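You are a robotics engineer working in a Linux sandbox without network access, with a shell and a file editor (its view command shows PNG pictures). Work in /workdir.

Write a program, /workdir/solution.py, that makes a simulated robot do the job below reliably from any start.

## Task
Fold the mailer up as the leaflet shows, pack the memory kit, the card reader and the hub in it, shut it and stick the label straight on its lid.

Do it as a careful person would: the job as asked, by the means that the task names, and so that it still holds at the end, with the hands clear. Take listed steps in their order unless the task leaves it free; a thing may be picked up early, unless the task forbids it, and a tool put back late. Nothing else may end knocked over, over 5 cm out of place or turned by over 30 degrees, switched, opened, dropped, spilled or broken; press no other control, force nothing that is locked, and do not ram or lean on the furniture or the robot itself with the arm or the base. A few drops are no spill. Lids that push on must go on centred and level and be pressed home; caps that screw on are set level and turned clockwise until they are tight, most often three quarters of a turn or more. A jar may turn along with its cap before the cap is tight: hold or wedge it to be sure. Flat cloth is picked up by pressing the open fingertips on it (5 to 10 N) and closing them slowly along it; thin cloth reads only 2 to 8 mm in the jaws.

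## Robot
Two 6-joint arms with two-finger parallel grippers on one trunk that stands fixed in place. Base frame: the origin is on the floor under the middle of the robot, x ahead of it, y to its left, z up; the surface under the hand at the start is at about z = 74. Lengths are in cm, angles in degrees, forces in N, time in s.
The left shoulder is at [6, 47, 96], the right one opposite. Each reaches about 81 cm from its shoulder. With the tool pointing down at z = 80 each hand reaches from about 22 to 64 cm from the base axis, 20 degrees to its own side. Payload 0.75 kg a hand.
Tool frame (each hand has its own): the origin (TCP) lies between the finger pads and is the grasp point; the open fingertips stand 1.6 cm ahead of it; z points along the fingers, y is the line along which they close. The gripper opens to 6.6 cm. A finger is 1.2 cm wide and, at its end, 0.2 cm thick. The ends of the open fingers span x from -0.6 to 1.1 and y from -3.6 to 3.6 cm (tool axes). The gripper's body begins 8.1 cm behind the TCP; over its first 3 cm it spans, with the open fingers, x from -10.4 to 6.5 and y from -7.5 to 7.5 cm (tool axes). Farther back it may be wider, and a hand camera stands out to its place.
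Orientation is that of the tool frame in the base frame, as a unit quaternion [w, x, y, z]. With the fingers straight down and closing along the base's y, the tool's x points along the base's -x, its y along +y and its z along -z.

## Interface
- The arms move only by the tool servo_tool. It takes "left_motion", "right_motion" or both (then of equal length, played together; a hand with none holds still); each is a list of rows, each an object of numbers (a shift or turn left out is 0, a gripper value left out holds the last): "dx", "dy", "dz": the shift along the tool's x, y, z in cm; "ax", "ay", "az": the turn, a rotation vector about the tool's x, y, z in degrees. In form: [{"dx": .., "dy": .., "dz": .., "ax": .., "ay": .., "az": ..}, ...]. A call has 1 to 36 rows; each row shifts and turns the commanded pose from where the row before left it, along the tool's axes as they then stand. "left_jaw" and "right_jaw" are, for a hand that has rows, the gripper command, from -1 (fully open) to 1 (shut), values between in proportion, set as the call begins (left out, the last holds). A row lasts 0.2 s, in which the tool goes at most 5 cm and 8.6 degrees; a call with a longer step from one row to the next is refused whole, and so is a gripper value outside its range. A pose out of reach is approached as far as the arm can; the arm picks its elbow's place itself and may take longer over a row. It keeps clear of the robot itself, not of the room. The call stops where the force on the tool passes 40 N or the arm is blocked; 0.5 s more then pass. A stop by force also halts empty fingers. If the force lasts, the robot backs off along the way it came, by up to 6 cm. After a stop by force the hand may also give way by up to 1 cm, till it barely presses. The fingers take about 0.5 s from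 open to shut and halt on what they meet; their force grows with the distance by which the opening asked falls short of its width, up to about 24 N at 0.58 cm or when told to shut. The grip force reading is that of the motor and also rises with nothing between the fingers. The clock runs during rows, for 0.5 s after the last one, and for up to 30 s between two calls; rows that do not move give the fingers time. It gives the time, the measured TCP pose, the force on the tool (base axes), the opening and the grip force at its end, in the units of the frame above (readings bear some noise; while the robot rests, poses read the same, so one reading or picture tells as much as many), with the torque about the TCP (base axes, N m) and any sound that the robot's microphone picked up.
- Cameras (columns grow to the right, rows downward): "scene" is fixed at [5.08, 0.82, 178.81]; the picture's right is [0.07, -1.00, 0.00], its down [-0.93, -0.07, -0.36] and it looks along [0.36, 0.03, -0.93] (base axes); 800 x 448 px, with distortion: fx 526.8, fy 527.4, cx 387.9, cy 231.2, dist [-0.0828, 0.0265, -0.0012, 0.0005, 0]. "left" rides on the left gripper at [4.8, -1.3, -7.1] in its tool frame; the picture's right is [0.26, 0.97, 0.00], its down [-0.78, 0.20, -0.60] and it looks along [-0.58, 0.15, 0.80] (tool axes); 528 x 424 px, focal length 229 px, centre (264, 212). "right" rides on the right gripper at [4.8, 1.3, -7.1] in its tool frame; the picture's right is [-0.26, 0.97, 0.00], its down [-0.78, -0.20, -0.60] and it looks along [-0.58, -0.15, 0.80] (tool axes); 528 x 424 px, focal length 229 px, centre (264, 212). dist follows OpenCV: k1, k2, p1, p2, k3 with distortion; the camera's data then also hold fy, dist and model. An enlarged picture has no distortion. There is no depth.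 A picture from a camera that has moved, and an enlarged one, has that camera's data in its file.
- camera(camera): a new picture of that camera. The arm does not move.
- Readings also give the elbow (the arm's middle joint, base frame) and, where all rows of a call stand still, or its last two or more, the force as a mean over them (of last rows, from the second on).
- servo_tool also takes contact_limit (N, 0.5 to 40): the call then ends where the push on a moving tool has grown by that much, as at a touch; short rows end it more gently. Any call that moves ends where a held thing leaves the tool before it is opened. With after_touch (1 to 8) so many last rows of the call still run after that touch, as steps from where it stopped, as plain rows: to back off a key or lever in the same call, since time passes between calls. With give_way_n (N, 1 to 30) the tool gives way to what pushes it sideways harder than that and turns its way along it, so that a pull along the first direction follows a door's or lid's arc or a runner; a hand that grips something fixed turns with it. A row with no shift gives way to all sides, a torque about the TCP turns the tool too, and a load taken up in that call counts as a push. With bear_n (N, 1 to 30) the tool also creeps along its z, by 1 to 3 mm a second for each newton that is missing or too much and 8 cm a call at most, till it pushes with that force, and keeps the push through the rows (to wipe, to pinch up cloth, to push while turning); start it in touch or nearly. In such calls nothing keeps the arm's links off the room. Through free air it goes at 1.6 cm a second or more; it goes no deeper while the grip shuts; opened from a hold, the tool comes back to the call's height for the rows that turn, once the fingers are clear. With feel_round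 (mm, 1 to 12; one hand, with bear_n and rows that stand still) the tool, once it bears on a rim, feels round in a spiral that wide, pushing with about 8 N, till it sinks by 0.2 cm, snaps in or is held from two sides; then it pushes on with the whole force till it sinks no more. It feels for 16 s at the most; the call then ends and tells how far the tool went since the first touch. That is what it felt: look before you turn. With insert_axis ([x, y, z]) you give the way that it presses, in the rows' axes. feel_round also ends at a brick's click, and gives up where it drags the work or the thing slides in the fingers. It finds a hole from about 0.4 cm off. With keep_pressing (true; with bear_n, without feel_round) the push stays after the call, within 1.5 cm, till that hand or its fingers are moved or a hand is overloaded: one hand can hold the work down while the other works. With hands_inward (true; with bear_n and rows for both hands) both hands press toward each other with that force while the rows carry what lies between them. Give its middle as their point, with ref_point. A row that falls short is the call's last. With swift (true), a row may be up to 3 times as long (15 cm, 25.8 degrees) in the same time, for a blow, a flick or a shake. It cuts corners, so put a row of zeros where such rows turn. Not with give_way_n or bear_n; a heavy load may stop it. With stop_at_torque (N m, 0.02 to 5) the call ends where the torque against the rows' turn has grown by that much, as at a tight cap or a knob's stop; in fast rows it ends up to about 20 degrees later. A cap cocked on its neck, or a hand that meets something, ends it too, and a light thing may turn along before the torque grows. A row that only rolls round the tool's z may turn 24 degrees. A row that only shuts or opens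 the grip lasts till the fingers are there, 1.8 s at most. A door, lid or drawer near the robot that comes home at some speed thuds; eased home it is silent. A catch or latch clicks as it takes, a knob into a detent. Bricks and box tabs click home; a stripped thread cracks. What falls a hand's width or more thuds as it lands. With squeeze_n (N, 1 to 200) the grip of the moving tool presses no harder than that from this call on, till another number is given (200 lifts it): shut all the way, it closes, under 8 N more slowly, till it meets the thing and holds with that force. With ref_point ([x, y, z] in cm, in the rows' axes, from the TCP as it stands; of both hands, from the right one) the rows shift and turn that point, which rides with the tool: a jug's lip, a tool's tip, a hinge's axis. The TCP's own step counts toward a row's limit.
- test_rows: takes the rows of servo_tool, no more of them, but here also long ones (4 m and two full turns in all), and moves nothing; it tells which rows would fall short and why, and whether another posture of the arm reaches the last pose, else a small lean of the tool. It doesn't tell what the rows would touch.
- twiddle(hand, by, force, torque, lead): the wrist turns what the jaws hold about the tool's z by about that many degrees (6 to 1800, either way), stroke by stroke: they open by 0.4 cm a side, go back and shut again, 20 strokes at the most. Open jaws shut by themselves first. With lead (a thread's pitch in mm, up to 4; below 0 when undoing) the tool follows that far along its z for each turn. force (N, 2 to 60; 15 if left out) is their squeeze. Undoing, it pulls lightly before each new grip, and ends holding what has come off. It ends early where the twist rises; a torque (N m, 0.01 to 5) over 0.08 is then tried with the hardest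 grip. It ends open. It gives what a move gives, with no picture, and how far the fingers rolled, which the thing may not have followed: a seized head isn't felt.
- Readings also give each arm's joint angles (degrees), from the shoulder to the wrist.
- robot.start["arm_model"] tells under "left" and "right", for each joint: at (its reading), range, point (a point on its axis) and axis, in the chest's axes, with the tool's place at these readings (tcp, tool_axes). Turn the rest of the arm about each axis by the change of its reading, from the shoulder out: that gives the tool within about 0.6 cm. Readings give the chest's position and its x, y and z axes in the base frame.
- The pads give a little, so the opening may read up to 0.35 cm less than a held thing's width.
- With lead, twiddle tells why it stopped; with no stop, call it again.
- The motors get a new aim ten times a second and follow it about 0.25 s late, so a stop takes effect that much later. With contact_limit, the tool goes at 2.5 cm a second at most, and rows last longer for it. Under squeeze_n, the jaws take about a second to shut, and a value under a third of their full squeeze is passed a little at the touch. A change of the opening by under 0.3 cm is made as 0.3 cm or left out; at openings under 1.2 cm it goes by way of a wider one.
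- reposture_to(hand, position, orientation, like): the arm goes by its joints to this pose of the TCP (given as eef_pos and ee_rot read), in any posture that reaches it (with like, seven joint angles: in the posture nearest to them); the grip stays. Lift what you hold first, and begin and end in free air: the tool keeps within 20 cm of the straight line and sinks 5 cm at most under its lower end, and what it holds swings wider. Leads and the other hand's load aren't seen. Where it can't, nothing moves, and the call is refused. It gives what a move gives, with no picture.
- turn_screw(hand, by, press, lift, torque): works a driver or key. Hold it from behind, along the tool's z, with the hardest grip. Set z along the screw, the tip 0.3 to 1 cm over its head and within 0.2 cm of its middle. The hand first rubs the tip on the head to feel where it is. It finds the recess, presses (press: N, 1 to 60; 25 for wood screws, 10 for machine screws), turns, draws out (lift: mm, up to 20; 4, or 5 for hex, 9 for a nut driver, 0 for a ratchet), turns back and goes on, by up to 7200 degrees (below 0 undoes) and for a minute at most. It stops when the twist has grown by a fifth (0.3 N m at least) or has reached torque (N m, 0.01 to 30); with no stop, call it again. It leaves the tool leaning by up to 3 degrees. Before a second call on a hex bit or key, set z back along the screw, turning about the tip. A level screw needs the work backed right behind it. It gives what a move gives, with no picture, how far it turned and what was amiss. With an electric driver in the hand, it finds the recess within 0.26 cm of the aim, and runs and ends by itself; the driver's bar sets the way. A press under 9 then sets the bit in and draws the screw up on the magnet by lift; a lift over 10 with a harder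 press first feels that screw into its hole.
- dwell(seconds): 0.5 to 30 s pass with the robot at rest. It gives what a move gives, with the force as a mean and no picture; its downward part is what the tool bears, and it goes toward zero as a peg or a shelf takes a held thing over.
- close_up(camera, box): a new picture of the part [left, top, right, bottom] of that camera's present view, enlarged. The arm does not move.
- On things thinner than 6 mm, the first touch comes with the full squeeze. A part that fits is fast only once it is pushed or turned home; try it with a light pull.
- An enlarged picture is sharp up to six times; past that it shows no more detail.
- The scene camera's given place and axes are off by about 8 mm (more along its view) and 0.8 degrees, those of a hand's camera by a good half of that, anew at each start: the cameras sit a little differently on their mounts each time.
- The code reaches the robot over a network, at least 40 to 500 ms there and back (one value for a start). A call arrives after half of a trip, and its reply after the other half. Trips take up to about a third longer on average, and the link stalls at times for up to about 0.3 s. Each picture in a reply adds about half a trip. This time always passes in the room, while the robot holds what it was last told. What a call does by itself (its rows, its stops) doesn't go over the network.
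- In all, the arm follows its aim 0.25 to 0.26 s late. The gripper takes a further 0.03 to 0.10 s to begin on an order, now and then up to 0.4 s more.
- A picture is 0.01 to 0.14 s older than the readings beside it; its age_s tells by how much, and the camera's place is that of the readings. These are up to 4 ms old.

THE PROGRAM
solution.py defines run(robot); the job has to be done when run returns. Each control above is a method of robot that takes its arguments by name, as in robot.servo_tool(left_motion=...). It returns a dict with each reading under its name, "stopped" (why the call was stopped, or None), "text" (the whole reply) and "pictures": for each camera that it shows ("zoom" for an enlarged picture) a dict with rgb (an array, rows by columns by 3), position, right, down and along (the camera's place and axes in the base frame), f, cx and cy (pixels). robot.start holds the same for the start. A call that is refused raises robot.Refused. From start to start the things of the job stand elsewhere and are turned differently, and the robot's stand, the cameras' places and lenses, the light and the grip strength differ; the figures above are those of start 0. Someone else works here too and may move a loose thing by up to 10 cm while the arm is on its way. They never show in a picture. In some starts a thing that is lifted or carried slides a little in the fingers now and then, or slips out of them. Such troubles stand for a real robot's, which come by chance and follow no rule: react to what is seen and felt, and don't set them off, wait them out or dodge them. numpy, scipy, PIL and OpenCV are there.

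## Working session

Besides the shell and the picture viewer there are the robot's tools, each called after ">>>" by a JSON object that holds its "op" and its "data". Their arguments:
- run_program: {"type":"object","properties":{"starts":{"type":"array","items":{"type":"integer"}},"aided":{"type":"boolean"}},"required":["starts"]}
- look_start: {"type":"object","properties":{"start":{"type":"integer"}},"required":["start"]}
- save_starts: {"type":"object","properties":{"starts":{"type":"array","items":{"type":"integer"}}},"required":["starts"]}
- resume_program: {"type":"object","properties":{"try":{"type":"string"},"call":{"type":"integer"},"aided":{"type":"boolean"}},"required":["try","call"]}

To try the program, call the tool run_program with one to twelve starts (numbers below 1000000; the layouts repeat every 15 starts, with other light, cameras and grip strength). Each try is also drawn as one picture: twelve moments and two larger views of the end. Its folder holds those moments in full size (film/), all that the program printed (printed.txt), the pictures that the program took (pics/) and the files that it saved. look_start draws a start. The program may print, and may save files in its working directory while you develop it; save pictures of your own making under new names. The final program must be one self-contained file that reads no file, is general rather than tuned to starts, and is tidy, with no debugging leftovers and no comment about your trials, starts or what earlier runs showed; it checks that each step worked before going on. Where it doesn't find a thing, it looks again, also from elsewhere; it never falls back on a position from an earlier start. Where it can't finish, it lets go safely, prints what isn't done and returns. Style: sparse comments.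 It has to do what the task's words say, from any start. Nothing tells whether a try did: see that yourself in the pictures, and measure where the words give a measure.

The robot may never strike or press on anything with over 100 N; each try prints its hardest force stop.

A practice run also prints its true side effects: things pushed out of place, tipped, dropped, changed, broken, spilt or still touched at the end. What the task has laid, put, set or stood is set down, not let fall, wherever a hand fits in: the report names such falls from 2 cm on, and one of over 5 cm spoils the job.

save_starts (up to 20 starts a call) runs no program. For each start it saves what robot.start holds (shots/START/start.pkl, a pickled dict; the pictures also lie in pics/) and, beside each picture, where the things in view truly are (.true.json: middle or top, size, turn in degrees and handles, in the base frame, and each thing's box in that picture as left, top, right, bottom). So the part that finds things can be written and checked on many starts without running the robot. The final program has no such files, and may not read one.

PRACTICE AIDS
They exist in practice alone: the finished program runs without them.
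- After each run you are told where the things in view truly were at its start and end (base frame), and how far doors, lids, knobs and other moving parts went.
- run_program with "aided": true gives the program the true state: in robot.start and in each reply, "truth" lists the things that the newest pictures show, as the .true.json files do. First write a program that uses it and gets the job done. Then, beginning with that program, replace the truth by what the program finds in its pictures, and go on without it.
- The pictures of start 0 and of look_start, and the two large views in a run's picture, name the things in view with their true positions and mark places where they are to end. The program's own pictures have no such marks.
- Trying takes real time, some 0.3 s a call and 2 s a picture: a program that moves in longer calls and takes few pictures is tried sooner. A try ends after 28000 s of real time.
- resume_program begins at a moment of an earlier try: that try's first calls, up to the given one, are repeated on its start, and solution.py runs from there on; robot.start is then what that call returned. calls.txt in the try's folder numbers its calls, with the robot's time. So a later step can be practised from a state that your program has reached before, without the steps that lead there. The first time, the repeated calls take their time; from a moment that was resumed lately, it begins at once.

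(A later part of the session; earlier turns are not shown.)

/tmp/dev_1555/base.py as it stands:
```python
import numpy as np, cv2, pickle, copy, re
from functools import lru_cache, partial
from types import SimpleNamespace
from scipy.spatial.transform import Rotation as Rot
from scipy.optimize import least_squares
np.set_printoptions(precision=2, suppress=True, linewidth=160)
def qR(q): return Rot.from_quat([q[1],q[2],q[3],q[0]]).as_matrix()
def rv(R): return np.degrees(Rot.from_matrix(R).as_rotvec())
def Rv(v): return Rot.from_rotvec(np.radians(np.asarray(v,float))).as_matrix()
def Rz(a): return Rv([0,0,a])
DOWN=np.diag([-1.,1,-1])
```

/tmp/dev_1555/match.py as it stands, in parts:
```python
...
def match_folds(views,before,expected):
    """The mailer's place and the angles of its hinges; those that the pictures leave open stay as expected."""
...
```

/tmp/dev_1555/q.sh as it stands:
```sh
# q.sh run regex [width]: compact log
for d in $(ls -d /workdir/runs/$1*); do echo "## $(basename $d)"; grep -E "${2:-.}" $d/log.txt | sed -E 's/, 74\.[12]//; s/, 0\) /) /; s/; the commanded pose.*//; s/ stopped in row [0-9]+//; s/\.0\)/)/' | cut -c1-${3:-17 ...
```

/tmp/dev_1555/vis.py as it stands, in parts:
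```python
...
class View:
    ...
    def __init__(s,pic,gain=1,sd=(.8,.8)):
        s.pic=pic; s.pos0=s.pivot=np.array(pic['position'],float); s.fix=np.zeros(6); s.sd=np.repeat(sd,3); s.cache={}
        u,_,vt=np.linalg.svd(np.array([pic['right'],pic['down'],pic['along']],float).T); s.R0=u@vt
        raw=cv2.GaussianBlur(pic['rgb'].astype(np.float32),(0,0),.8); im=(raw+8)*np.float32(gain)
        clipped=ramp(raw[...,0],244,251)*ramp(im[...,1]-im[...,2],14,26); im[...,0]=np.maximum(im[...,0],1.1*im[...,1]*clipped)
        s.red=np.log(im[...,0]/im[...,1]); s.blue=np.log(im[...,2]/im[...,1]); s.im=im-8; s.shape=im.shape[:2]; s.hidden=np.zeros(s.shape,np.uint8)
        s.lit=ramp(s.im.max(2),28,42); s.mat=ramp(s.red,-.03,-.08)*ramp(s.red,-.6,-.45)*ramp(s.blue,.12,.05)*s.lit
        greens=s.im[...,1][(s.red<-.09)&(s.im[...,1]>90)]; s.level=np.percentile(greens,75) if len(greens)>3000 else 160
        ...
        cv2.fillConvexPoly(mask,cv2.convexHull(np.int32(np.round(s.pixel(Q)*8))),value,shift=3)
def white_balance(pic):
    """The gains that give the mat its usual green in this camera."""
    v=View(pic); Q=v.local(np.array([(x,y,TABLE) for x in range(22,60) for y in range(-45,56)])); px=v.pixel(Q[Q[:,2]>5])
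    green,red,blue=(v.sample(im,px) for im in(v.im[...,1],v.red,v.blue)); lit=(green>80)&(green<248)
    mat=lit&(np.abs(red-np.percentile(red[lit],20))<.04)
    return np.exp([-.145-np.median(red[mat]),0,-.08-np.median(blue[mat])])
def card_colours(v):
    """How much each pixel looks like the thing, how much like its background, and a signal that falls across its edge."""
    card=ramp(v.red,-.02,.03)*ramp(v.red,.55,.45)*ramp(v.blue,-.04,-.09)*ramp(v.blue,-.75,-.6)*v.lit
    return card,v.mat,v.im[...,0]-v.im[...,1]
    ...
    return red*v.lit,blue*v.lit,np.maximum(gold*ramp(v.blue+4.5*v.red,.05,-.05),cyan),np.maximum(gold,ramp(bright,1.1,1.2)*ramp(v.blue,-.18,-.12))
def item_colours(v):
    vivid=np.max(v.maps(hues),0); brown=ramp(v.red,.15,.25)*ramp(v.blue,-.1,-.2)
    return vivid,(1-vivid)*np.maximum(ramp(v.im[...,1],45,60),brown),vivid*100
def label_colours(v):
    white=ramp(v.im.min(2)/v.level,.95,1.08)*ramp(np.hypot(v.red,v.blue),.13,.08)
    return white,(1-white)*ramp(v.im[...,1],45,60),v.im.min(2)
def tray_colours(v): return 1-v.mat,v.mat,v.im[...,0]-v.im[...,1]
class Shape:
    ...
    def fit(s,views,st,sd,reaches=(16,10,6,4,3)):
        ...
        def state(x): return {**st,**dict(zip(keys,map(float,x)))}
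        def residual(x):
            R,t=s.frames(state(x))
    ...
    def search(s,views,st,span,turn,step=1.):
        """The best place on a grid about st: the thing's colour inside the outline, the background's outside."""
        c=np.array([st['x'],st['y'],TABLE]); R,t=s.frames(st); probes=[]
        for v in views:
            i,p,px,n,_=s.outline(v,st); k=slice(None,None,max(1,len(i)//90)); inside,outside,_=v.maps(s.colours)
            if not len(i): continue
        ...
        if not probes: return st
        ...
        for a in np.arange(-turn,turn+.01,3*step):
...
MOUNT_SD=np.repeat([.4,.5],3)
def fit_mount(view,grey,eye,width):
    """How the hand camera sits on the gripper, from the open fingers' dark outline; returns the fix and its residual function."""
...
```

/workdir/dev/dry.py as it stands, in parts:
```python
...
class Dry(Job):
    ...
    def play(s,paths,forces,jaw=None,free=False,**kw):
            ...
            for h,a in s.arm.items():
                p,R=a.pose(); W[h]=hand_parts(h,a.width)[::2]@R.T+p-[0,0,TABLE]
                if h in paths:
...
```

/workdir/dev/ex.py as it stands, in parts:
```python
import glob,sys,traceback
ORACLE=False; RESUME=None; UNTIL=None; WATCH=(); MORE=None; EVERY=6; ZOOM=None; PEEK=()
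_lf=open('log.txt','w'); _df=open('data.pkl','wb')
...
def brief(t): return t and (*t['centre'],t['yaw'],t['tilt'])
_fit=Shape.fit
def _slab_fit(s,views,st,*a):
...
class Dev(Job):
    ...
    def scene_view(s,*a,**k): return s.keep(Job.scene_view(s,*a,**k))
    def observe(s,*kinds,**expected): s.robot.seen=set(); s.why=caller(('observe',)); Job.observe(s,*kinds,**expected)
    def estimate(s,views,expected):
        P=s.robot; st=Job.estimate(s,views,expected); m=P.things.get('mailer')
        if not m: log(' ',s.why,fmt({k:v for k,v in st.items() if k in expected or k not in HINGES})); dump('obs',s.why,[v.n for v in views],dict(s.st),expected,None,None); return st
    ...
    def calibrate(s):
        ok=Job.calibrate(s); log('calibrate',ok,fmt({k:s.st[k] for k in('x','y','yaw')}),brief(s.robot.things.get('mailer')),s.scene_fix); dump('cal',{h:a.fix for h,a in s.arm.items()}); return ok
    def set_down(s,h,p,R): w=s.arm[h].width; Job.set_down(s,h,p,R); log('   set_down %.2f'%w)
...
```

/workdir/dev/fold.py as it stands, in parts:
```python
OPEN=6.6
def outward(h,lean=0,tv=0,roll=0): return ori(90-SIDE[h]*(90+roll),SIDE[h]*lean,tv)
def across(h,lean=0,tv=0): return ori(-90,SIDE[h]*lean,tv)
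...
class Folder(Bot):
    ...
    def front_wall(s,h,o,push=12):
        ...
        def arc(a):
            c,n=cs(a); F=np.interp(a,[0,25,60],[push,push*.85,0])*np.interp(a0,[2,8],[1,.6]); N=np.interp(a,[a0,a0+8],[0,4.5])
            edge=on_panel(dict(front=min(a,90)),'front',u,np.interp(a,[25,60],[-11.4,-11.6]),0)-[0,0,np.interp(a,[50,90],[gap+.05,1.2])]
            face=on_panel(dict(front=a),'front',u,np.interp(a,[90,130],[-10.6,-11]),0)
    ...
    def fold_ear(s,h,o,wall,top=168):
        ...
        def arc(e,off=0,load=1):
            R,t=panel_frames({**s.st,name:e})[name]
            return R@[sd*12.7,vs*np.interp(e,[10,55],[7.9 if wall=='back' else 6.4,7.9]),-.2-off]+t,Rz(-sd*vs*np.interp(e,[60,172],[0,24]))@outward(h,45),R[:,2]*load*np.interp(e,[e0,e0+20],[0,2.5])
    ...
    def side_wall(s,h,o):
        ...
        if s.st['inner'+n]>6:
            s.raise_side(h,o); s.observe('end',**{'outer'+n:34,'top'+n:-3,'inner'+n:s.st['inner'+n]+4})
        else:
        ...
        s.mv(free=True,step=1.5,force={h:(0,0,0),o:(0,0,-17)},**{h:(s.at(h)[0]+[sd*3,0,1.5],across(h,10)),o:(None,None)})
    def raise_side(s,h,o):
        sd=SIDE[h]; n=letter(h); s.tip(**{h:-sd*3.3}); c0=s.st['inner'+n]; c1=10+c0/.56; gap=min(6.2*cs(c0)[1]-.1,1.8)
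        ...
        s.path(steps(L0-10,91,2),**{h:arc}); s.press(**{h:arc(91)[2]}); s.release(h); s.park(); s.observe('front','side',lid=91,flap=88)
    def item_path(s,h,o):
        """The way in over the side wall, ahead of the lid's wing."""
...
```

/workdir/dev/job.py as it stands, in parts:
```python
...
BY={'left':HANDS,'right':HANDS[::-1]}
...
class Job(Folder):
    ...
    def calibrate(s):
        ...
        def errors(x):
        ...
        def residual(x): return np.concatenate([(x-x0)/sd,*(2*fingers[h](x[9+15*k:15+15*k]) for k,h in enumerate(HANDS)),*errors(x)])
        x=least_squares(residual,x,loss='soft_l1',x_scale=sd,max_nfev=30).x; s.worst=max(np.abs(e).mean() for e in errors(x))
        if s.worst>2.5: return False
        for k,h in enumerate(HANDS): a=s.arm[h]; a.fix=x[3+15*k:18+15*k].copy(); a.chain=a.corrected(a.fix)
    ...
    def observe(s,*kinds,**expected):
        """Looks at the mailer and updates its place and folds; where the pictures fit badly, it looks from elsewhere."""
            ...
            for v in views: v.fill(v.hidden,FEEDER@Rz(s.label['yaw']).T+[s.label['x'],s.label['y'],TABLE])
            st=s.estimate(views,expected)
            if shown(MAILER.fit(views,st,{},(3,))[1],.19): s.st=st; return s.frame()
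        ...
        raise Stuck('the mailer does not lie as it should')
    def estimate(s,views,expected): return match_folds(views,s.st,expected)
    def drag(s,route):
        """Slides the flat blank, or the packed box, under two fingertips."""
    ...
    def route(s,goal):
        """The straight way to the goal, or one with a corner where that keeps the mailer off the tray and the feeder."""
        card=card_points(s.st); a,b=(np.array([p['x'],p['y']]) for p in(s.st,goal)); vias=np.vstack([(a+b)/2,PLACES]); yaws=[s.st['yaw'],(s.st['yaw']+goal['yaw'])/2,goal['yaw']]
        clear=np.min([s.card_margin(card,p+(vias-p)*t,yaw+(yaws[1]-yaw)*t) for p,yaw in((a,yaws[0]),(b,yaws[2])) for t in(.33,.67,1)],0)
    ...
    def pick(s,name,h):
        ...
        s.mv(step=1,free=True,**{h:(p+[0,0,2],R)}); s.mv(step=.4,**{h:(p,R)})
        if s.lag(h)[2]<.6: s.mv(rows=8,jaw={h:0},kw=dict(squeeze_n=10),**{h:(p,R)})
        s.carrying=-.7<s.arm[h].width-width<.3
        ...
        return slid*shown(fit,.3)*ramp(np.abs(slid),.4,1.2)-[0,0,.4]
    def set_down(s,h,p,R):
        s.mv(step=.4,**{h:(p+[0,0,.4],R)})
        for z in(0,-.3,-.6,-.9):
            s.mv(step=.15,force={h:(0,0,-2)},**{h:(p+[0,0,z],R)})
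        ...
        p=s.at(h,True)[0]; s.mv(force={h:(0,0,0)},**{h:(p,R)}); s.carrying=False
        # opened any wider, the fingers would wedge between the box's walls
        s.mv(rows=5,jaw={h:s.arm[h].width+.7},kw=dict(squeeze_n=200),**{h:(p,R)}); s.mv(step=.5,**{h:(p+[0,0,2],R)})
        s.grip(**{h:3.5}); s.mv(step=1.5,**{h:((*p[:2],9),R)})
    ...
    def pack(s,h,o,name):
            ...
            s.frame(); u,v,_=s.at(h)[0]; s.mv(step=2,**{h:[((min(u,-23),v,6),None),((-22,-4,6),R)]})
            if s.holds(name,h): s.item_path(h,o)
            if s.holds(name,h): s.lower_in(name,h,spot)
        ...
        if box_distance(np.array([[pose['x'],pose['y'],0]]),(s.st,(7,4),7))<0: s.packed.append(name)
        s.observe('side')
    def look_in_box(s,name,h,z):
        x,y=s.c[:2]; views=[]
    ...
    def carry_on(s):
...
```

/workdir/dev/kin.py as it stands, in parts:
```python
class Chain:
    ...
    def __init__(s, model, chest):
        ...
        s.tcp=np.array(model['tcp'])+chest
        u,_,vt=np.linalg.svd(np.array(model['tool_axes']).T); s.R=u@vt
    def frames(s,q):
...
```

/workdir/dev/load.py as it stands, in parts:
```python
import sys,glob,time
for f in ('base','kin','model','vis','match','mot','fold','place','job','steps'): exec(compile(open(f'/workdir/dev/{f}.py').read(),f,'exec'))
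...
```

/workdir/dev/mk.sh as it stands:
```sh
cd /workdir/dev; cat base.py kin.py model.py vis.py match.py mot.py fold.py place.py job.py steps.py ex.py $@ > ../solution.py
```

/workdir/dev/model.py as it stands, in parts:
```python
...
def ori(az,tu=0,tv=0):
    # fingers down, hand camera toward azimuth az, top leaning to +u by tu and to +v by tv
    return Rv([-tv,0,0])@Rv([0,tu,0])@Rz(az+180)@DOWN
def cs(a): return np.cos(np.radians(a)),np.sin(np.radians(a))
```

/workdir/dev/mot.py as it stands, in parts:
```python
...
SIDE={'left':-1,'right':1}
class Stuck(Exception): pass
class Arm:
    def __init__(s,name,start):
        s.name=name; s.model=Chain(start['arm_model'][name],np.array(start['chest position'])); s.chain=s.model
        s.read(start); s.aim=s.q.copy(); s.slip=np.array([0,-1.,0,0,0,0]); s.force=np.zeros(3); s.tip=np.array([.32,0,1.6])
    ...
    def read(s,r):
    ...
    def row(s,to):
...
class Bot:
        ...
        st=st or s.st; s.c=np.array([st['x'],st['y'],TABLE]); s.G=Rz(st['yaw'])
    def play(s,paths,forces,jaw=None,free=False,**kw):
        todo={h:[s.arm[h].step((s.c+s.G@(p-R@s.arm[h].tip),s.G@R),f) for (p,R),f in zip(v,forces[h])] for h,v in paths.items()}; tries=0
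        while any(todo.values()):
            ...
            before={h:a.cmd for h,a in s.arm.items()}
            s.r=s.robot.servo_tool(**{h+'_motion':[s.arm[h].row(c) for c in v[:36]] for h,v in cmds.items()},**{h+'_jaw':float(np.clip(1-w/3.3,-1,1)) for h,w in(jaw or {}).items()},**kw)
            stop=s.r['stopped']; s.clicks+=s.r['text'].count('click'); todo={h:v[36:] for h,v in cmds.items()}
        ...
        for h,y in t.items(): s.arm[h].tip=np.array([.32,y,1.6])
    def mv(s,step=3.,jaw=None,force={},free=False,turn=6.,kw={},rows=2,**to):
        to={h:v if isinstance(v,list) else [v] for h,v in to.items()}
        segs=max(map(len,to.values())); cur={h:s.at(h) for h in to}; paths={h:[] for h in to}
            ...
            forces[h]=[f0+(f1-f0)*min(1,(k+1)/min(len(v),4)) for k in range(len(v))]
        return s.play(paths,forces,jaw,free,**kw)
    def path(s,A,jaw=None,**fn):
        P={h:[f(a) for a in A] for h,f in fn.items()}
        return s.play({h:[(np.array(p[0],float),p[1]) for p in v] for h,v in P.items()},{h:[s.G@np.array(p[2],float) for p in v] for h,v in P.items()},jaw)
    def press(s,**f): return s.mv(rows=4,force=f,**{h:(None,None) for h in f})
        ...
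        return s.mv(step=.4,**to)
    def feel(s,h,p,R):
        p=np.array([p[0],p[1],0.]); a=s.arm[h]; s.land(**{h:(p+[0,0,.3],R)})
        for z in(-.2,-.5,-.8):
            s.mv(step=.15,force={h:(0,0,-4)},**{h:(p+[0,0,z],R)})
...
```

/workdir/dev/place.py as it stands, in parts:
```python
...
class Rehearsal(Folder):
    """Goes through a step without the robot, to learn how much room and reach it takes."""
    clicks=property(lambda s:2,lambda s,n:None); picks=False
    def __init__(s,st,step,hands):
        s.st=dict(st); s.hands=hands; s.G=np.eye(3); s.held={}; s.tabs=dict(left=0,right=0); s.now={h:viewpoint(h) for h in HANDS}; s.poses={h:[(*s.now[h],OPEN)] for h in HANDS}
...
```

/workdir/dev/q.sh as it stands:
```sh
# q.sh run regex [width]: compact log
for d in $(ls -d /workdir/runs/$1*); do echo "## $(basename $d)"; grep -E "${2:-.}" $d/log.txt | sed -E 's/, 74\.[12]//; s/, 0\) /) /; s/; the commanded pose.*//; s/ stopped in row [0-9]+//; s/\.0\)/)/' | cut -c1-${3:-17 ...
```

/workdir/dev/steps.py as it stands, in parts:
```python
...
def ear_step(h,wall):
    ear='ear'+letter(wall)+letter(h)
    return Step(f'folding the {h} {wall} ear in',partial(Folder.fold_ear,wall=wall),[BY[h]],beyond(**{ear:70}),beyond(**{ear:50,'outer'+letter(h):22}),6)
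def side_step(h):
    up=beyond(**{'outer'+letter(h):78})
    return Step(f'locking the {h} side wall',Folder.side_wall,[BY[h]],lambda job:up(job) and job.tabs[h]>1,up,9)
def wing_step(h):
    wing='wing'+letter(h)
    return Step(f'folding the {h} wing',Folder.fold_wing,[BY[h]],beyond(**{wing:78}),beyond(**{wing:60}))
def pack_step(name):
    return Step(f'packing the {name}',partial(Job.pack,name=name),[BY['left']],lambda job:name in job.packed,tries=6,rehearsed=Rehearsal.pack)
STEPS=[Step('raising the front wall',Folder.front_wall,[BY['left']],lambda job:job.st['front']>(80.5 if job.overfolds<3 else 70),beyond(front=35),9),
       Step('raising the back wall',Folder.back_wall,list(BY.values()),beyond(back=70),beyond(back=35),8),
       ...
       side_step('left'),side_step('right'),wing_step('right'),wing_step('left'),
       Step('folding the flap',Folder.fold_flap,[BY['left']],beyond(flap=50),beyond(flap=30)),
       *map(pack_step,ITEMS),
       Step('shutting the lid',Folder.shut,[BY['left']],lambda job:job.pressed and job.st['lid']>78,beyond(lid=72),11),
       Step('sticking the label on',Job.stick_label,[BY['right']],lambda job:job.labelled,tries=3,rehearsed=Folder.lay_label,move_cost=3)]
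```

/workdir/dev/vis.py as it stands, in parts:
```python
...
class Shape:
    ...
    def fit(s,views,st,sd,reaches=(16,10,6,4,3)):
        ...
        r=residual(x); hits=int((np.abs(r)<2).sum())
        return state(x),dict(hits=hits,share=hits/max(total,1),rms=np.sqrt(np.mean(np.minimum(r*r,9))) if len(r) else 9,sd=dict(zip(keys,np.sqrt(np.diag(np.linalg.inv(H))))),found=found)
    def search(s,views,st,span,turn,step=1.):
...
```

```bash
cd /workdir/dev; sh q.sh 122 . 220 | tail -17 | sed -E 's/  +/ /g'
```

```text
 . bring_lid 3 (36.9, 11.7, -90) lid=7 | l[ 1.7 5.8 14.1][ 0.2 -0.3 -0.5][ 8 9 -1] r[ 8.5 -3.5 7.3][-0.3 -0.1 0.3][ 4 -6 22]
 . bring_lid 12 (36.9, 11.7, -90) lid=16 | l[ 1.7 4.2 13.9][ 0.2 -0.3 -0.5][ 6 9 -1] r[ 8.5 -3.5 7.3][-0.3 -0.1 0.3][ 4 -4 22]
 . bring_lid 21 (36.9, 11.7, -90) lid=24 | l[ 1.7 2.7 13.5][ 0.2 -0.3 -0.5][ 7 8 -1] r[ 8.5 -3.5 7.3][-0.3 -0.1 0.3][ 5 -3 22]
 . bring_lid 30 (36.9, 11.7, -90) lid=30 | l[ 1.4 1.9 13.1][-0.1 0. -0.4][6 8 0] r[ 8.5 -3.5 7.3][-0.3 -0.1 0.3][ 4 -5 22]
 . bring_lid 38 (36.9, 11.7, -90) lid=39 | l[ 1.4 1. 12.4][-0.1 0.1 -0.3][ 7 9 -1] r[ 8.5 -3.5 7.3][-0.3 -0.1 0.3][ 4 -4 21]
 . bring_lid 47 (36.9, 11.7, -90) lid=48 | l[ 1.4 0.3 11.6][-0.1 0.2 -0.3][5 8 0] r[ 8.5 -3.5 7.3][-0.3 -0.1 0.3][ 4 -5 22]
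 aside [-0.1 0.2 -0.3]
 . bring_lid 54 (36.9, 11.7, -90) lid=55 | l[ 1.4 -0.3 10.9][-0.1 0.1 -0.1][4 4 4] r[15.1 -3.1 7.7][ 0.3 0.3 -0.3][-6 5 -4]
 . bring_lid 62 (36.9, 11.7, -90) lid=64 | l[ 1.5 -0.8 10. ][-0. 0. -0.2][1 2 4] r[15.1 -3.1 7.7][ 0.3 0.3 -0.3][-5 3 -5]
 . bring_lid 70 (36.9, 11.7, -90) lid=70 | l[ 1.5 -1.1 9.3][-0. 0.2 -0. ][2 2 6] r[15.1 -3.2 7.7][ 0.3 0.2 -0.3][-4 5 -4]
 . bring_lid 77 (36.9, 11.8, -90) lid=78 | l[ 1.5 -1.4 8.3][-0. 0.2 -0.1][2 1 5] r[15.1 -3.2 7.7][ 0.3 0.2 -0.3][-3 3 -5]
 . bring_lid 60 (36.9, 11.8, -90) lid=60 | l[ 1.5 -0.6 10.3][ 0. 0.1 -0. ][-1 -1 -3] r[15.1 -3.2 7.8][ 0.4 0.2 -0.3][-4 2 -4]
 . bring_lid 44 (36.9, 11.8, -90) lid=43 | l[ 1.5 0.5 12.1][ 0. 0.1 -0.1][ 0 0 -4] r[15.1 -3.2 7.8][ 0.4 0.2 -0.3][-4 3 -3]
 . bring_lid 27 (36.9, 11.8, -90) lid=35 | l[ 1.5 2.3 13.7][0. 0.1 0.1][-5 -6 0] r[15.1 -3.2 7.8][ 0.4 0.2 -0.3][-3 4 -3]
 . bring_lid 10 (36.9, 11.8, -90) | l[ 1.5 5. 14.5][0. 0.1 0. ][-7 -7 -1] r[15.1 -3.2 7.8][ 0.4 0.2 -0.2][-3 2 -4]
 bring_lid t1210 (36.9, 11.8, -90) d(0.0 -0.0 0.5) lid=35 topR=94(83) innerL=85(95)
STUCK more
```

```bash
cd /workdir/dev; python - <<'E'
import re
def sub(f,*pairs):
    t=open(f).read()
    for a,b in pairs:
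        assert a in t,(f,a); t=t.replace(a,b)
    open(f,'w').write(t)
sub('base.py',("import numpy as np, cv2, pickle, copy, re\nfrom functools import lru_cache, partial\nfrom types import SimpleNamespace\nfrom scipy.spatial.transform import Rotation as Rot\nfrom scipy.optimize import least_squares\nnp.set_printoptions(precision=2, suppress=True, linewidth=160)\n",
 "import copy\nimport re\nfrom functools import lru_cache, partial\nfrom types import SimpleNamespace\nimport cv2\nimport numpy as np\nfrom scipy.optimize import least_squares\nfrom scipy.spatial.transform import Rotation\n"),("Rot.","Rotation."))
sub('ex.py',("import glob,sys,traceback\n","import glob,sys,traceback,pickle\nnp.set_printoptions(precision=2, suppress=True, linewidth=160)\n_match=match_folds\ndef match_folds(views,before,expected): return JOB.estimate(views,expected)\n"),("st=Job.estimate(s,views,expected)","st=_match(views,s.st,expected)"))
sub('load.py',("import sys,glob,time","import sys,glob,time,pickle"))
sub('job.py',("st=s.estimate(views,expected)","st=match_folds(views,s.st,expected)"),("    def estimate(s,views,expected): return match_folds(views,s.st,expected)\n",""),
 ("; s.worst=max(np.abs(e).mean() for e in errors(x))\n        if s.worst>2.5: return False","\n        if any(np.abs(e).mean()>2.5 for e in errors(x)): return False"),
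 ("kw=dict(squeeze_n=10)","squeeze=10"),("kw=dict(squeeze_n=200)","squeeze=FULL_SQUEEZE"),("s.item_path(h,o)","s.item_path(h)"),
 ("        # opened any wider, the fingers would wedge between the box's walls\n",""),
 ("    def set_down(s,h,p,R):\n",'    def set_down(s,h,p,R):\n        """Lowers the item till it rests and opens just a little, as wider fingers would wedge between the walls."""\n'),
 ("s.observe('side')\n        s.carry_on()","s.observe('side'); s.carry_on()"))
sub('mot.py',("def play(s,paths,forces,jaw=None,free=False,**kw):\n",'def play(s,paths,forces,jaw=None,free=False,squeeze=None):\n        """Plays the paths, pushing with the forces; returns why they were stopped, if they were."""\n        grips={h+\'_jaw\':float(np.clip(1-2*w/OPEN,-1,1)) for h,w in(jaw or {}).items()}\n        if squeeze: grips[\'squeeze_n\']=squeeze\n'),
 ("**{h+'_jaw':float(np.clip(1-w/3.3,-1,1)) for h,w in(jaw or {}).items()},**kw)","**grips)"),
 ("def mv(s,step=3.,jaw=None,force={},free=False,turn=6.,kw={},rows=2,**to):\n",'def mv(s,step=3.,jaw=None,force=(),free=False,turn=6.,squeeze=None,rows=2,**to):\n        """Moves each named hand straight through one or more (point, axes); None stands for no change."""\n'),("jaw,free,**kw)","jaw,free,squeeze)"),
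 ("class Stuck(Exception): pass\n",'OPEN=6.6; FULL_SQUEEZE=200\nclass Stuck(Exception):\n    """The job cannot go on."""\n'),
 ("class Arm:\n",'class Arm:\n    """Turns poses and forces into commands that allow for the sag, friction and give of the joints."""\n'),
 ("k=int(re.search(r'stopped in row (\\d+)',s.r['text'] +'stopped in row 1').group(1))-1;","row=re.search(r'stopped in row (\\d+)',s.r['text']); k=int(row[1])-1 if row else 0;"),
 ("    def path(s,A,jaw=None,**fn):\n",'    def path(s,A,jaw=None,**fn):\n        """Moves each named hand along its function of A, which gives (point, axes, force)."""\n'),
 ("    def feel(s,h,p,R):\n",'    def feel(s,h,p,R):\n        """Touches the table and corrects the arm\'s height by it."""\n'))
sub('fold.py',("OPEN=6.6\n",""),("def item_path(s,h,o):","def item_path(s,h):"))
sub('place.py',("    clicks=property(lambda s:2,lambda s,n:None); picks=False\n","    picks=False\n"),("    def play(s,paths,forces,jaw=None,free=False,**kw):\n","    def play(s,paths,forces,jaw=None,free=False,squeeze=None):\n        s.clicks=2\n"),("s.item_path(h,o)","s.item_path(h)"))
sub('model.py',("    # fingers down, hand camera toward azimuth az, top leaning to +u by tu and to +v by tv\n",'    """Fingers down, the hand camera toward an azimuth, the wrist leaning to +u and to +v."""\n'))
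sub('vis.py',("sd=dict(zip(keys,np.sqrt(np.diag(np.linalg.inv(H))))),",""))
E
grep -n "\['sd'\]\|kw=" *.py | grep -v "^e[0-9]\|_0[46]" | cut -c1-150; python -c "import pyflakes" ; python -c "import pycodestyle"
cat > names.py <<'E'
import ast,sys
for f in 'base kin model vis match mot fold place job steps main'.split():
    T=ast.parse(open(f+'.py').read()); out=[]
    def visit(n,pre):
        for c in n.body:
            if isinstance(c,ast.ClassDef): visit(c,c.name+'.')
            if isinstance(c,ast.FunctionDef):
                st={x.id for x in ast.walk(c) if isinstance(x,ast.Name) and isinstance(x.ctx,ast.Store)}|{x.arg for x in ast.walk(c) if isinstance(x,ast.arg)}
                ld={x.id for x in ast.walk(c) if isinstance(x,ast.Name) and isinstance(x.ctx,ast.Load)}
                if st-ld-{'_','s'}: print(f,pre+c.name,'unused',st-ld-{'_','s'})
    visit(T,'')
src=''.join(open(f+'.py').read() for f in 'base kin model vis match mot fold place job steps main'.split()); T=ast.parse(src)
used={x.id for x in ast.walk(T) if isinstance(x,ast.Name) and isinstance(x.ctx,ast.Load)}|{x.attr for x in ast.walk(T) if isinstance(x,ast.Attribute) and isinstance(x.ctx,ast.Load)}
print({x.name for x in ast.walk(T) if isinstance(x,(ast.FunctionDef,ast.ClassDef))}-used,{x.attr for x in ast.walk(T) if isinstance(x,ast.Attribute)}-used,{t.id for n in T.body if isinstance(n,ast.Assign) for t in n.targets}-used)
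E
python names.py
```

```text
vis Shape.search unused {'px'}
fold Folder.raise_side unused {'o'}
place Rehearsal.at unused {'real'}
place Rehearsal.play unused {'squeeze', 'free', 'forces'}
place Rehearsal.pinch unused {'h'}
place Rehearsal.bear_down unused {'angle'}
place Rehearsal.hand_view unused {'h'}
place Rehearsal.pack unused {'o'}
job Job.pack unused {'o'}
{'run'} set() set()Traceback (most recent call last):
  File "<string>", line 1, in <module>
    import pyflakes
ModuleNotFoundError: No module named 'pyflakes'
Traceback (most recent call last):
  File "<string>", line 1, in <module>
    import pycodestyle
ModuleNotFoundError: No module named 'pycodestyle'
```

```bash
cd /workdir/dev; sed -i 's/i,p,px,n,_=s.outline(v,st); k=slice/i,p,_,n,_=s.outline(v,st); k=slice/' vis.py; sed -i 's/def raise_side(s,h,o):/def raise_side(s,h):/; s/s.raise_side(h,o)/s.raise_side(h)/' fold.py
cat > fmt.py <<'E'
import ast,io,re,sys,tokenize,textwrap
from functools import lru_cache
W=120
HEAD='''"""Folds the mailer, packs the three items into it, shuts it and sticks the label on its lid.

Unless a frame is named, points are (u, v, z) in the mailer's frame: u runs along the front wall to the right, v from
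the front wall toward the lid, z up from the table. p is a fingertip's point, R a tool's axes, F and N are forces.
Units are cm, degrees and N. Card springs back, so each crease is bent well past the angle at which it is to rest.
"""
'''
FILES=dict(base=None,kin='Kinematics',model='The shapes of the mailer and the hands',vis='Vision',match=None,mot='Motion',fold='Folding',place='Where the mailer is to lie',job='The job',steps=None,main=None)
GLOBAL=dict(qR='quat_matrix',rv='rotation_vector',Rv='rotation',Rz='turn_z',cs='cos_sin',ori='tool_axes',_half='side_panels',_rect='rectangle',_hull='tapered_box',_hand='hand_shape',Bot='Mover',BY='LED_BY',s='self',st='state',mv='move',ang='angles')
ATTR=dict(mv='move',st='state',r='reading',c='origin',G='axes',im='image',pos0='position',R0='axes',k='scale',R='axes',q='joints',cmd='sent')
HANDY=dict(h='hand',o='other'); TRIG=dict(c='cos',n='sin')
BYFILE=dict(mot=HANDY,fold={**HANDY,'sd':'side','vs':'sense'},place=HANDY,job=HANDY,steps=HANDY)
LOCAL={'_half':dict(m='mirror',n='end',ax='axis'),'panel_frames':dict(h='hinge',par='parent',ax='axis',n='name',T='frames'),'on_panel':dict(n='name'),'_hull':dict(n='shares'),
 '_hand':dict(h='hand',o='half',cy='camera_y'),'hand_parts':dict(h='hand'),'ori':dict(az='azimuth',tu='lean_u',tv='lean_v'),'Chain.frames':dict(pts='points',axs='axes'),'Chain.ik':dict(pts='points',axs='axes'),
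 'Chain.spare':dict(W='to_wrist'),'Arm.command':dict(pts='points',axs='axes'),'Arm.corrected':dict(c='chain'),'View.pixel':dict(c='pic'),'View.sample':dict(im='image'),'View.__init__':dict(im='image'),
 'card_colours':dict(v='view'),'hues':dict(v='view'),'item_colours':dict(v='view'),'label_colours':dict(v='view'),'tray_colours':dict(v='view'),'white_balance':dict(v='view'),'Slab.evidence':dict(v='view'),
 'Shape.__init__':dict(A='part',L='length',k='count',t='along',o='out'),'Shape.mask':dict(A='part'),'Shape.outline':dict(h='rows',w='cols',E='edges'),'Shape.fit':dict(state='unpack',v='view'),'Shape.search':dict(v='view',c='centre',g='grid'),
 'Sketch.__init__':dict(k='scale'),'fit_mount':dict(proj='project',res='residual',S='outline'),'Arm.__init__':dict(v='view'),'Bot.play':dict(a='arm'),'Bot.mv':dict(segs='legs',cur='here',nxt='there'),'Bot.path':dict(A='values',fn='arcs',P='ways'),
 'Bot.at':dict(a='arm'),'Bot.tip':dict(t='offsets'),'Bot.press':dict(f='forces'),'Bot.grip':dict(j='widths'),'Bot.feel':dict(a='arm'),'Bot.hand_view':dict(a='arm',v='view',r='reply'),'Bot.scene_view':dict(v='view',P='centre'),
 'outward':dict(tv='tilt'),'across':dict(tv='tilt'),'Folder.lid_tool':dict(tv='tilt'),'Job.look_round':dict(tv='tilt'),
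 'Folder.front_wall':{**TRIG,'H':'stay'},'Folder.prise_lid':TRIG,'Folder.raise_lid':TRIG,'Folder.haul_back':TRIG,'Folder.bring_lid':{**TRIG,'H':'stay','L':'lid','L0':'lid0'},'Folder.tuck_lid':{**TRIG,'H':'stay','L':'lid','L0':'lid0','f':'flap','f0':'flap0','g':'angles','A':'on_lid','T':'stages'},
 'Folder.fold_ear':dict(H='stay'),'Folder.prise_side':dict(c='cos',k='sin',n='panel'),'Folder.side_wall':dict(n='end'),'Folder.raise_side':dict(n='end',g='angles'),'Folder.raise_tent':dict(n='panel'),
 'Folder.roll_side':dict(n='key'),'Folder.check_side':dict(n='end'),'Folder.fold_wing':dict(n='panel',L0='lid0',W='stages'),'Folder.fold_flap':dict(L='lid',L0='lid0'),'Folder.shut':dict(L0='lid0'),'Folder.press_lid':dict(L='lid',L0='lid0'),
 'Folder.lay_label':dict(Q='rubbing',c='spot'),'Job.drag':dict(sd='side'),'Job.calibrate':dict(a='arm',v='view'),'Job.observe':dict(v='view'),'Job.survey':dict(n='name'),'Job.undone':dict(k='step'),'Rehearsal.play':dict(a='arm'),'card_points':dict(T='by_name')}
def rename(node,m,where):
    names={x.id for x in ast.walk(node) if isinstance(x,ast.Name)}|{x.arg for x in ast.walk(node) if isinstance(x,ast.arg)}|{x.name for x in ast.walk(node) if isinstance(x,ast.FunctionDef) and x is not node}
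    new=[m.get(n,n) for n in names]; assert len(set(new))==len(new),(where,[n for n in new if new.count(n)>1])
    for x in ast.walk(node):
        if isinstance(x,ast.Name): x.id=m.get(x.id,x.id)
        elif isinstance(x,ast.arg): x.arg=m.get(x.arg,x.arg)
        elif isinstance(x,ast.Attribute): x.attr=ATTR.get(x.attr,x.attr)
        elif isinstance(x,ast.FunctionDef): x.name=(GLOBAL if x is node else m).get(x.name,x.name)
        elif isinstance(x,ast.keyword): assert x.arg not in('tv','tu','st','h','o'),(where,x.arg)
class Defs(ast.NodeTransformer):
    def visit_Assign(s,n):
        if isinstance(n.value,ast.Lambda): return ast.fix_missing_locations(ast.FunctionDef(n.targets[0].id,n.value.args,[ast.Return(n.value.body)],[],None,None,[],lineno=0))
        return n
def prepare(f):
    T=Defs().visit(ast.parse(open(f+'.py').read())); base={**GLOBAL,**BYFILE.get(f,{})}
    for n in T.body:
        if isinstance(n,ast.ClassDef):
            for c in n.body: key=n.name+'.'+getattr(c,'name',''); rename(c,{**base,**LOCAL.pop(key,{})},key)
            n.name=GLOBAL.get(n.name,n.name)
            for b in n.bases: b.id=GLOBAL.get(b.id,b.id)
        else: key=getattr(n,'name',''); rename(n,{**base,**LOCAL.pop(key,{})},key)
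    return T
def toks(text):
    out=[]; depth=0; f=0
    for t in tokenize.generate_tokens(io.StringIO(text).readline):
        if t.type==tokenize.FSTRING_START: f+=1
        if not f and t.string.strip():
            depth-=t.string in(')',']','}'); out.append((t.string,t.start[1],t.end[1],depth)); depth+=t.string in('(','[','{')
        if t.type==tokenize.FSTRING_END: f-=1
    return out
def pairs(T):
    st=[]; out=[]
    for s,a,b,d in T:
        if s in('(','[','{'): st.append(b)
        elif s in(')',']','}'): out.append((st.pop(),a,d))
    return out
def dump(text):
    text=re.sub('^elif','if',text)
    try: return ast.dump(ast.parse(text+' pass' if text.endswith(':') else text))
    except SyntaxError: return None
def unparen(text):
    d=dump(text)
    while d:
        for a,b,_ in pairs(toks(text)):
            if text[a-1]!='(' or a==b or re.search(r'[\w)\]]$',text[:a-1]) or re.search(r'\b(in|if|else|or|lambda[^:]*:) $',text[:a-1]) and not text[a:].startswith('not ') or text[b-1]==',' or re.match(r' (if|for)\b',text[b+1:]) and ',' in text[a:b] or text[:a-1].endswith('*'): continue
            new=text[:a-1]+text[a:b]+text[b+1:]
            if dump(new)==d: text=new; break
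        else: break
    return text
LEVELS=[(',',),('for',),('if','else'),('or',),('and',),('<','>','<=','>=','==','!='),('|',),('&',),('+','-'),('*','/','@')]
def delimit(text):
    T=toks(text); top=[]; lam=loop=False; comp=False
    for s,a,b,d in T:
        if d: continue
        if s=='lambda': lam=True
        if s=='for': loop=comp=True
        if s=='in': loop=False
        if s==':' and lam: lam=False; continue
        if lam or loop and s==',': continue
        top.append(('for' if comp and s=='if' else s,a,b))
    for rank,level in enumerate(LEVELS):
        cuts=[b if s==',' else a for s,a,b in top if s in level and a and (s==',' and b<len(text) or text[a-1]==' ' and text[b:b+1]==' ')]
        if cuts: return rank,[text[i:j].strip() for i,j in zip([0]+cuts,cuts+[len(text)])]
    return None,[text]
def best(options):
    options=[o for o in options if o]; return min(options,key=lambda o:len(o)+.3*max(len(l)-len(l.lstrip()) for l in o)/4,default=None)
def by_bracket(text,ind):
    out=[]
    for a,b,d in reversed(pairs(toks(text))):
        if d==0 and b-a>12 and ind+a<=W and ind+len(text)-b<=W and (body:=inner(text[a:b],ind+4)): out.append([' '*ind+text[:a],*body,' '*ind+text[b:]])
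    return min(out,key=lambda o:len(o)+len(o[-1].strip())/25,default=None)
@lru_cache(None)
def inner(text,ind):
    if ind+len(text)<=W: return [' '*ind+text]
    rank,parts=delimit(text)
    if rank is None: return by_bracket(text,ind)
    groups=[]; fill=rank==0 and len(parts)>2 and not all(re.match(r"'\w+': .{25}|[A-Za-z_]+\(.{12}|\*.{18}",p) for p in parts) or rank>5
    for p in parts:
        if fill and groups and ind+len(groups[-1])+1+len(p)<=W: groups[-1]+=' '+p
        else: groups.append(p)
    out=[]
    for g in groups:
        lines=[' '*ind+g] if ind+len(g)<=W else by_bracket(g,ind) if delimit(g)[0] is None or g.endswith(',') or g[:3]=='for' else inner(g,ind)
        if not lines: return None
        out+=lines
    return out
def statement(text,ind):
    text=unparen(text)
    if ind+len(text)<=W: return [' '*ind+text]
    T=toks(text); eq=[b for s,a,b,d in T if d==0 and re.fullmatch(r'[-+*]?=',s)]; m=re.match(r'(return|yield|if|elif|while|for .*? in) ',text); options=[]
    if m or eq:
        i=m.end() if m else eq[-1]+1; j=len(text)-text.endswith(':'); rank=delimit(text[i:j])[0]
        if rank is not None and (body:=inner(text[i:j],ind+4)):
            options.append([' '*ind+text[:i]+'(',*body,' '*ind+')'+text[j:]])
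            if rank<5: return options[0]
    lines=best(options+[by_bracket(text,ind)])
    assert lines,text
    return lines
def block(body,ind,doc=False):
    out=[]; pad=' '*ind
    for i,n in enumerate(body):
        big=isinstance(n,(ast.FunctionDef,ast.ClassDef)); gap=['']*(1 if ind else 2)
        if i and(big or isinstance(body[i-1],(ast.FunctionDef,ast.ClassDef))): out+=gap
        if doc and i==0 and isinstance(n,ast.Expr) and isinstance(n.value,ast.Constant):
            t=n.value.value; out+=[pad+'"""'+t+'"""'] if ind+len(t)+6<=W else textwrap.wrap('"""'+t,W,initial_indent=pad,subsequent_indent=pad)+[pad+'"""']
            if doc=='class' and body[1:] and not isinstance(body[1],ast.FunctionDef): out.append('')
        elif big:
            out+=[pad+'@'+ast.unparse(d) for d in n.decorator_list]
            out+=statement('class %s%s:'%(n.name,'(%s)'%n.bases[0].id if n.bases else '') if isinstance(n,ast.ClassDef) else 'def %s(%s):'%(n.name,ast.unparse(n.args)),ind)+block(n.body,ind+4,'class' if isinstance(n,ast.ClassDef) else True)
        elif isinstance(n,(ast.If,ast.For,ast.While)):
            word='if'
            while True:
                head='for %s in %s:'%(ast.unparse(n.target),ast.unparse(n.iter)) if isinstance(n,ast.For) else '%s %s:'%(word if isinstance(n,ast.If) else 'while',ast.unparse(n.test))
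                out+=statement(head,ind)+block(n.body,ind+4)
                if isinstance(n,ast.If) and len(n.orelse)==1 and isinstance(n.orelse[0],ast.If): n=n.orelse[0]; word='elif'
                else: break
            if n.orelse: out+=[pad+'else:']+block(n.orelse,ind+4)
        elif isinstance(n,ast.Try):
            out+=[pad+'try:']+block(n.body,ind+4)
            for x in n.handlers: out+=[pad+'except %s%s:'%(ast.unparse(x.type),' as '+x.name if x.name else '')]+block(x.body,ind+4)
        else: out+=statement(ast.unparse(n),ind)
    return out
trees={f:prepare(f) for f in FILES}; assert not LOCAL,LOCAL; text=HEAD
for f,title in FILES.items():
    first=trees[f].body[0]; text+=('\n' if f=='base' else '\n\n')+('# %s\n\n'%title+'\n'*isinstance(first,(ast.FunctionDef,ast.ClassDef)) if title else '')+'\n'.join(block(trees[f].body,0))+'\n'
text=text.replace('import SimpleNamespace\n','import SimpleNamespace\n\n')
strip=lambda T:re.sub(r'(\\n)?\s+','',ast.dump(T))
assert strip(ast.Module(ast.parse(text).body[1:],[]))==strip(ast.Module([n for T in trees.values() for n in T.body],[]))
open('final.py','w').write(text); print(text.count('\n'),'lines',len(text),'chars')
E
python fmt.py && awk '/^# Folding/{p=1} p' final.py | sed -n '1,175p'
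```

```text
2459 lines 103939 chars
# Folding


def outward(hand, lean=0, tilt=0, roll=0):
    return tool_axes(90 - SIDE[hand] * (90 + roll), SIDE[hand] * lean, tilt)


def across(hand, lean=0, tilt=0):
    return tool_axes(-90, SIDE[hand] * lean, tilt)


def letter(hand):
    return hand[0].upper()


def proud(R, normal, length):
    """How far the last stretch of the shut fingers stands out from their tip along a normal."""
    x, y, z = normal @ R
    return max(abs(x) * (0.6 + 0.3 * t) + abs(y) * (0.2 + 0.4 * t) - z * t for t in (0, length))


def viewpoint(hand, kind='side'):
    u, v, z, R = {
        'side': (17, -2, 15, outward(hand, 20)),
        'front': (11, -6, 14, across(hand, 12)),
        'end': (19, -6, 12, across(hand, 8)),
        'rear': (16, 12, 13, outward(hand, 20)),
        'aft': (18, 4, 14, outward(hand, 20))
    }[kind]
    return np.array([SIDE[hand] * u, v, z], float), R


LABEL_SPOT = np.array([1, -0.3, 6.65])
LABEL_GRIP = np.array([1.6, -3.1, 0])
LABEL_TOOL = turn_z(-10) @ across('right', 70)


class Folder(Mover):
    """The folding moves; h is the hand that works and o the one that holds the mailer down."""

    prised = False
    pressed = False
    overfolds = 0

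    def park(self):
        for hand in list(self.held):
            self.release(hand)
        self.tip(left=0, right=0)
        self.move(free=True, jaw=dict(left=OPEN, right=OPEN), **{hand: viewpoint(hand) for hand in HANDS})

    def take_views(self, kinds):
        free = [hand for hand in HANDS if hand not in self.held]
        views = []
        self.tip(**dict.fromkeys(free, 0))
        for kind in kinds:
            self.move(free=True, jaw=dict.fromkeys(free, OPEN), **{hand: viewpoint(hand, kind) for hand in free})
            views += [self.hand_view(hand) for hand in free]
        return views

    def pinch(self, hand):
        self.grip(**{hand: 0})
        return self.arm[hand].width > 0.05

    def hold(self, hand, p, R, width, force):
        if self.held.get(hand) != p:
            for k in list(self.held):
                self.release(k)
            self.tip(**{hand: 0})
            self.move(
                free=True, jaw={hand: width}, **{hand: [((SIDE[hand] * 9, -1, 14), R), (np.add(p, [0, 0, 8]), R)]}
            )
            self.land(**{hand: (p, R)})
            self.held[hand] = p
        self.press(**{hand: (0, 0, -force)})

    def unhold(self, hand):
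        self.held.pop(hand, None)
        self.press(**{hand: (0, 0, 0)})
        p, R = self.at(hand)
        self.move(free=True, **{hand: (p + [0, 0, 3], R)})

    def release(self, hand):
        self.unhold(hand)
        p, R = self.at(hand)
        self.move(free=True, **{hand: [((p[0] + SIDE[hand] * 2, min(p[1], 0), 11), R), viewpoint(hand)]})

    def bear_down(self, hand, arc, angle, goal):
        force = 14
        seen = []
        for _ in range(24):
            a = angle(*self.at(hand, True))
            seen.append(a)
            if a > goal or (len(seen) > 6 and a < seen[-4] + 0.5):
                break
            force = np.clip(force + np.clip(30 - np.linalg.norm(self.reading[hand + '_force']), -3, 3), 10, 28)
            p, R, F = arc(min(a + 5, goal + 2))
            if self.move(rows=4, force={hand: np.array(F) * force / np.linalg.norm(F)}, **{hand: (p, R)}):
                force -= 8
        return a

    def front_wall(self, hand, other, push=12):
        side = SIDE[hand]
        a0 = max(self.state['front'], 0)
        first = a0 < 3 or (a0 < 12 and not self.prised)
        self.prised = first
        gap = min(6.4 * cos_sin(a0)[1], 2)
        u = side * 4.5
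        self.hold(other, (-side * 1, 5.8, 0.3), outward(other, 38), OPEN, 17)
        stay = self.at(other)
        self.tip(**{hand: side * 3.3})

        def arc(a):
            cos, sin = cos_sin(a)
            F = np.interp(a, [0, 25, 60], [push, push * 0.85, 0]) * np.interp(a0, [2, 8], [1, 0.6])
            N = np.interp(a, [a0, a0 + 8], [0, 4.5])
            edge = on_panel(dict(front=min(a, 90)), 'front', u, np.interp(a, [25, 60], [-11.4, -11.6]), 0) - [
                0, 0, np.interp(a, [50, 90], [gap + 0.05, 1.2])
            ]
            face = on_panel(dict(front=a), 'front', u, np.interp(a, [90, 130], [-10.6, -11]), 0)
            return (
                edge if a <= 90 else face,
                outward(hand, np.interp(a, [30, 90], [0, 22]), np.interp(a, [0, 30], [-7, -2])),
                (0, F * cos + N * sin * np.interp(a, [132, 145], [1, 0.6]), -F * sin + N * cos)
            )

        def holder(a):
            return *stay, (0, -np.interp(a, [30, 60, 130], [arc(a0)[2][1] * 0.7, 3, 1]), -17)

        p, R, F = arc(a0)
        self.move(free=True, jaw={hand: OPEN}, **{hand: ((side * 8, -11, 10), outward(hand, 10))})
        self.feel(hand, p + [0, -1.6, 0], R)
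        self.move(step=0.3, **{hand: (p + [0, -0.6, 0], R)})
        self.move(step=0.3, force={hand: F, other: holder(0)[2]}, **{hand: (p, R), other: (None, None)})
        self.path(steps(a0, 30 if first else 135, 3), **{hand: arc, other: holder})
        if not first:
            reached = self.bear_down(hand, arc, lambda p, R: np.degrees(np.arctan2(p[2] - 0.3, -5.41 - p[1])), 150)
            self.overfolds += 1
            self.path(steps(reached, 105, 6), **{hand: lambda a: (*arc(a)[:2], (0, 0, 0))})
        p, R = self.at(hand)
        self.move(
            free=True, force={hand: (0, 0, 0), other: (0, 0, -17)},
            **{hand: [(p + [0, -1.5, 2], R), (p + [side * 2, -1.5, 5], outward(hand, 20))], other: (None, None)}
        )
        self.observe('side', **dict(front=6) if first else dict(front=85, earFL=-8, earFR=-8))

    def back_wall(self, hand, other):
        self.hold(other, (SIDE[hand] * 2, -2, 0.4), outward(other, 25, -8), 0, 16)
        if self.state['lid'] + self.state['back'] < 8:
            self.prise_lid(hand, other)
            self.observe('rear', lid=20, back=2)
        elif self.raise_lid(hand, other):
            self.haul_back(hand, other)
            self.park()
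            self.observe('front', 'side', back=84, lid=-33, earBL=-38, earBR=-38)
        else:
            self.observe('rear', lid=45, back=4)

    def lid_tool(self, hand, a, lean=0, tilt=0):
        return turn_z(-SIDE[hand] * np.degrees(np.arctan(0.35 * max(cos_sin(a)[0], 0)))) @ outward(hand, lean, tilt)

    def prise_lid(self, hand, other, push=10):
        side = SIDE[hand]
        self.tip(**{hand: -side * 3.3})
        self.move(free=True, jaw={hand: OPEN}, **{hand: ((side * 12, 18, 11), self.lid_tool(hand, 0, 10))})

        def arc(a):
            cos, sin = cos_sin(a)
            N = np.interp(a, [0, 14], [0, 2.5])
            back = min(a / 2, 14)
            return (
                on_panel(dict(back=back, lid=a - back), 'lid', side * 10.2, 20.6) - [0, 0, 0.2],
                self.lid_tool(hand, a, 0, np.interp(a, [0, 30], [8, 2])),
                (-side * 0.33 * push, -push * cos - N * sin, -push * sin + N * cos)
            )
```

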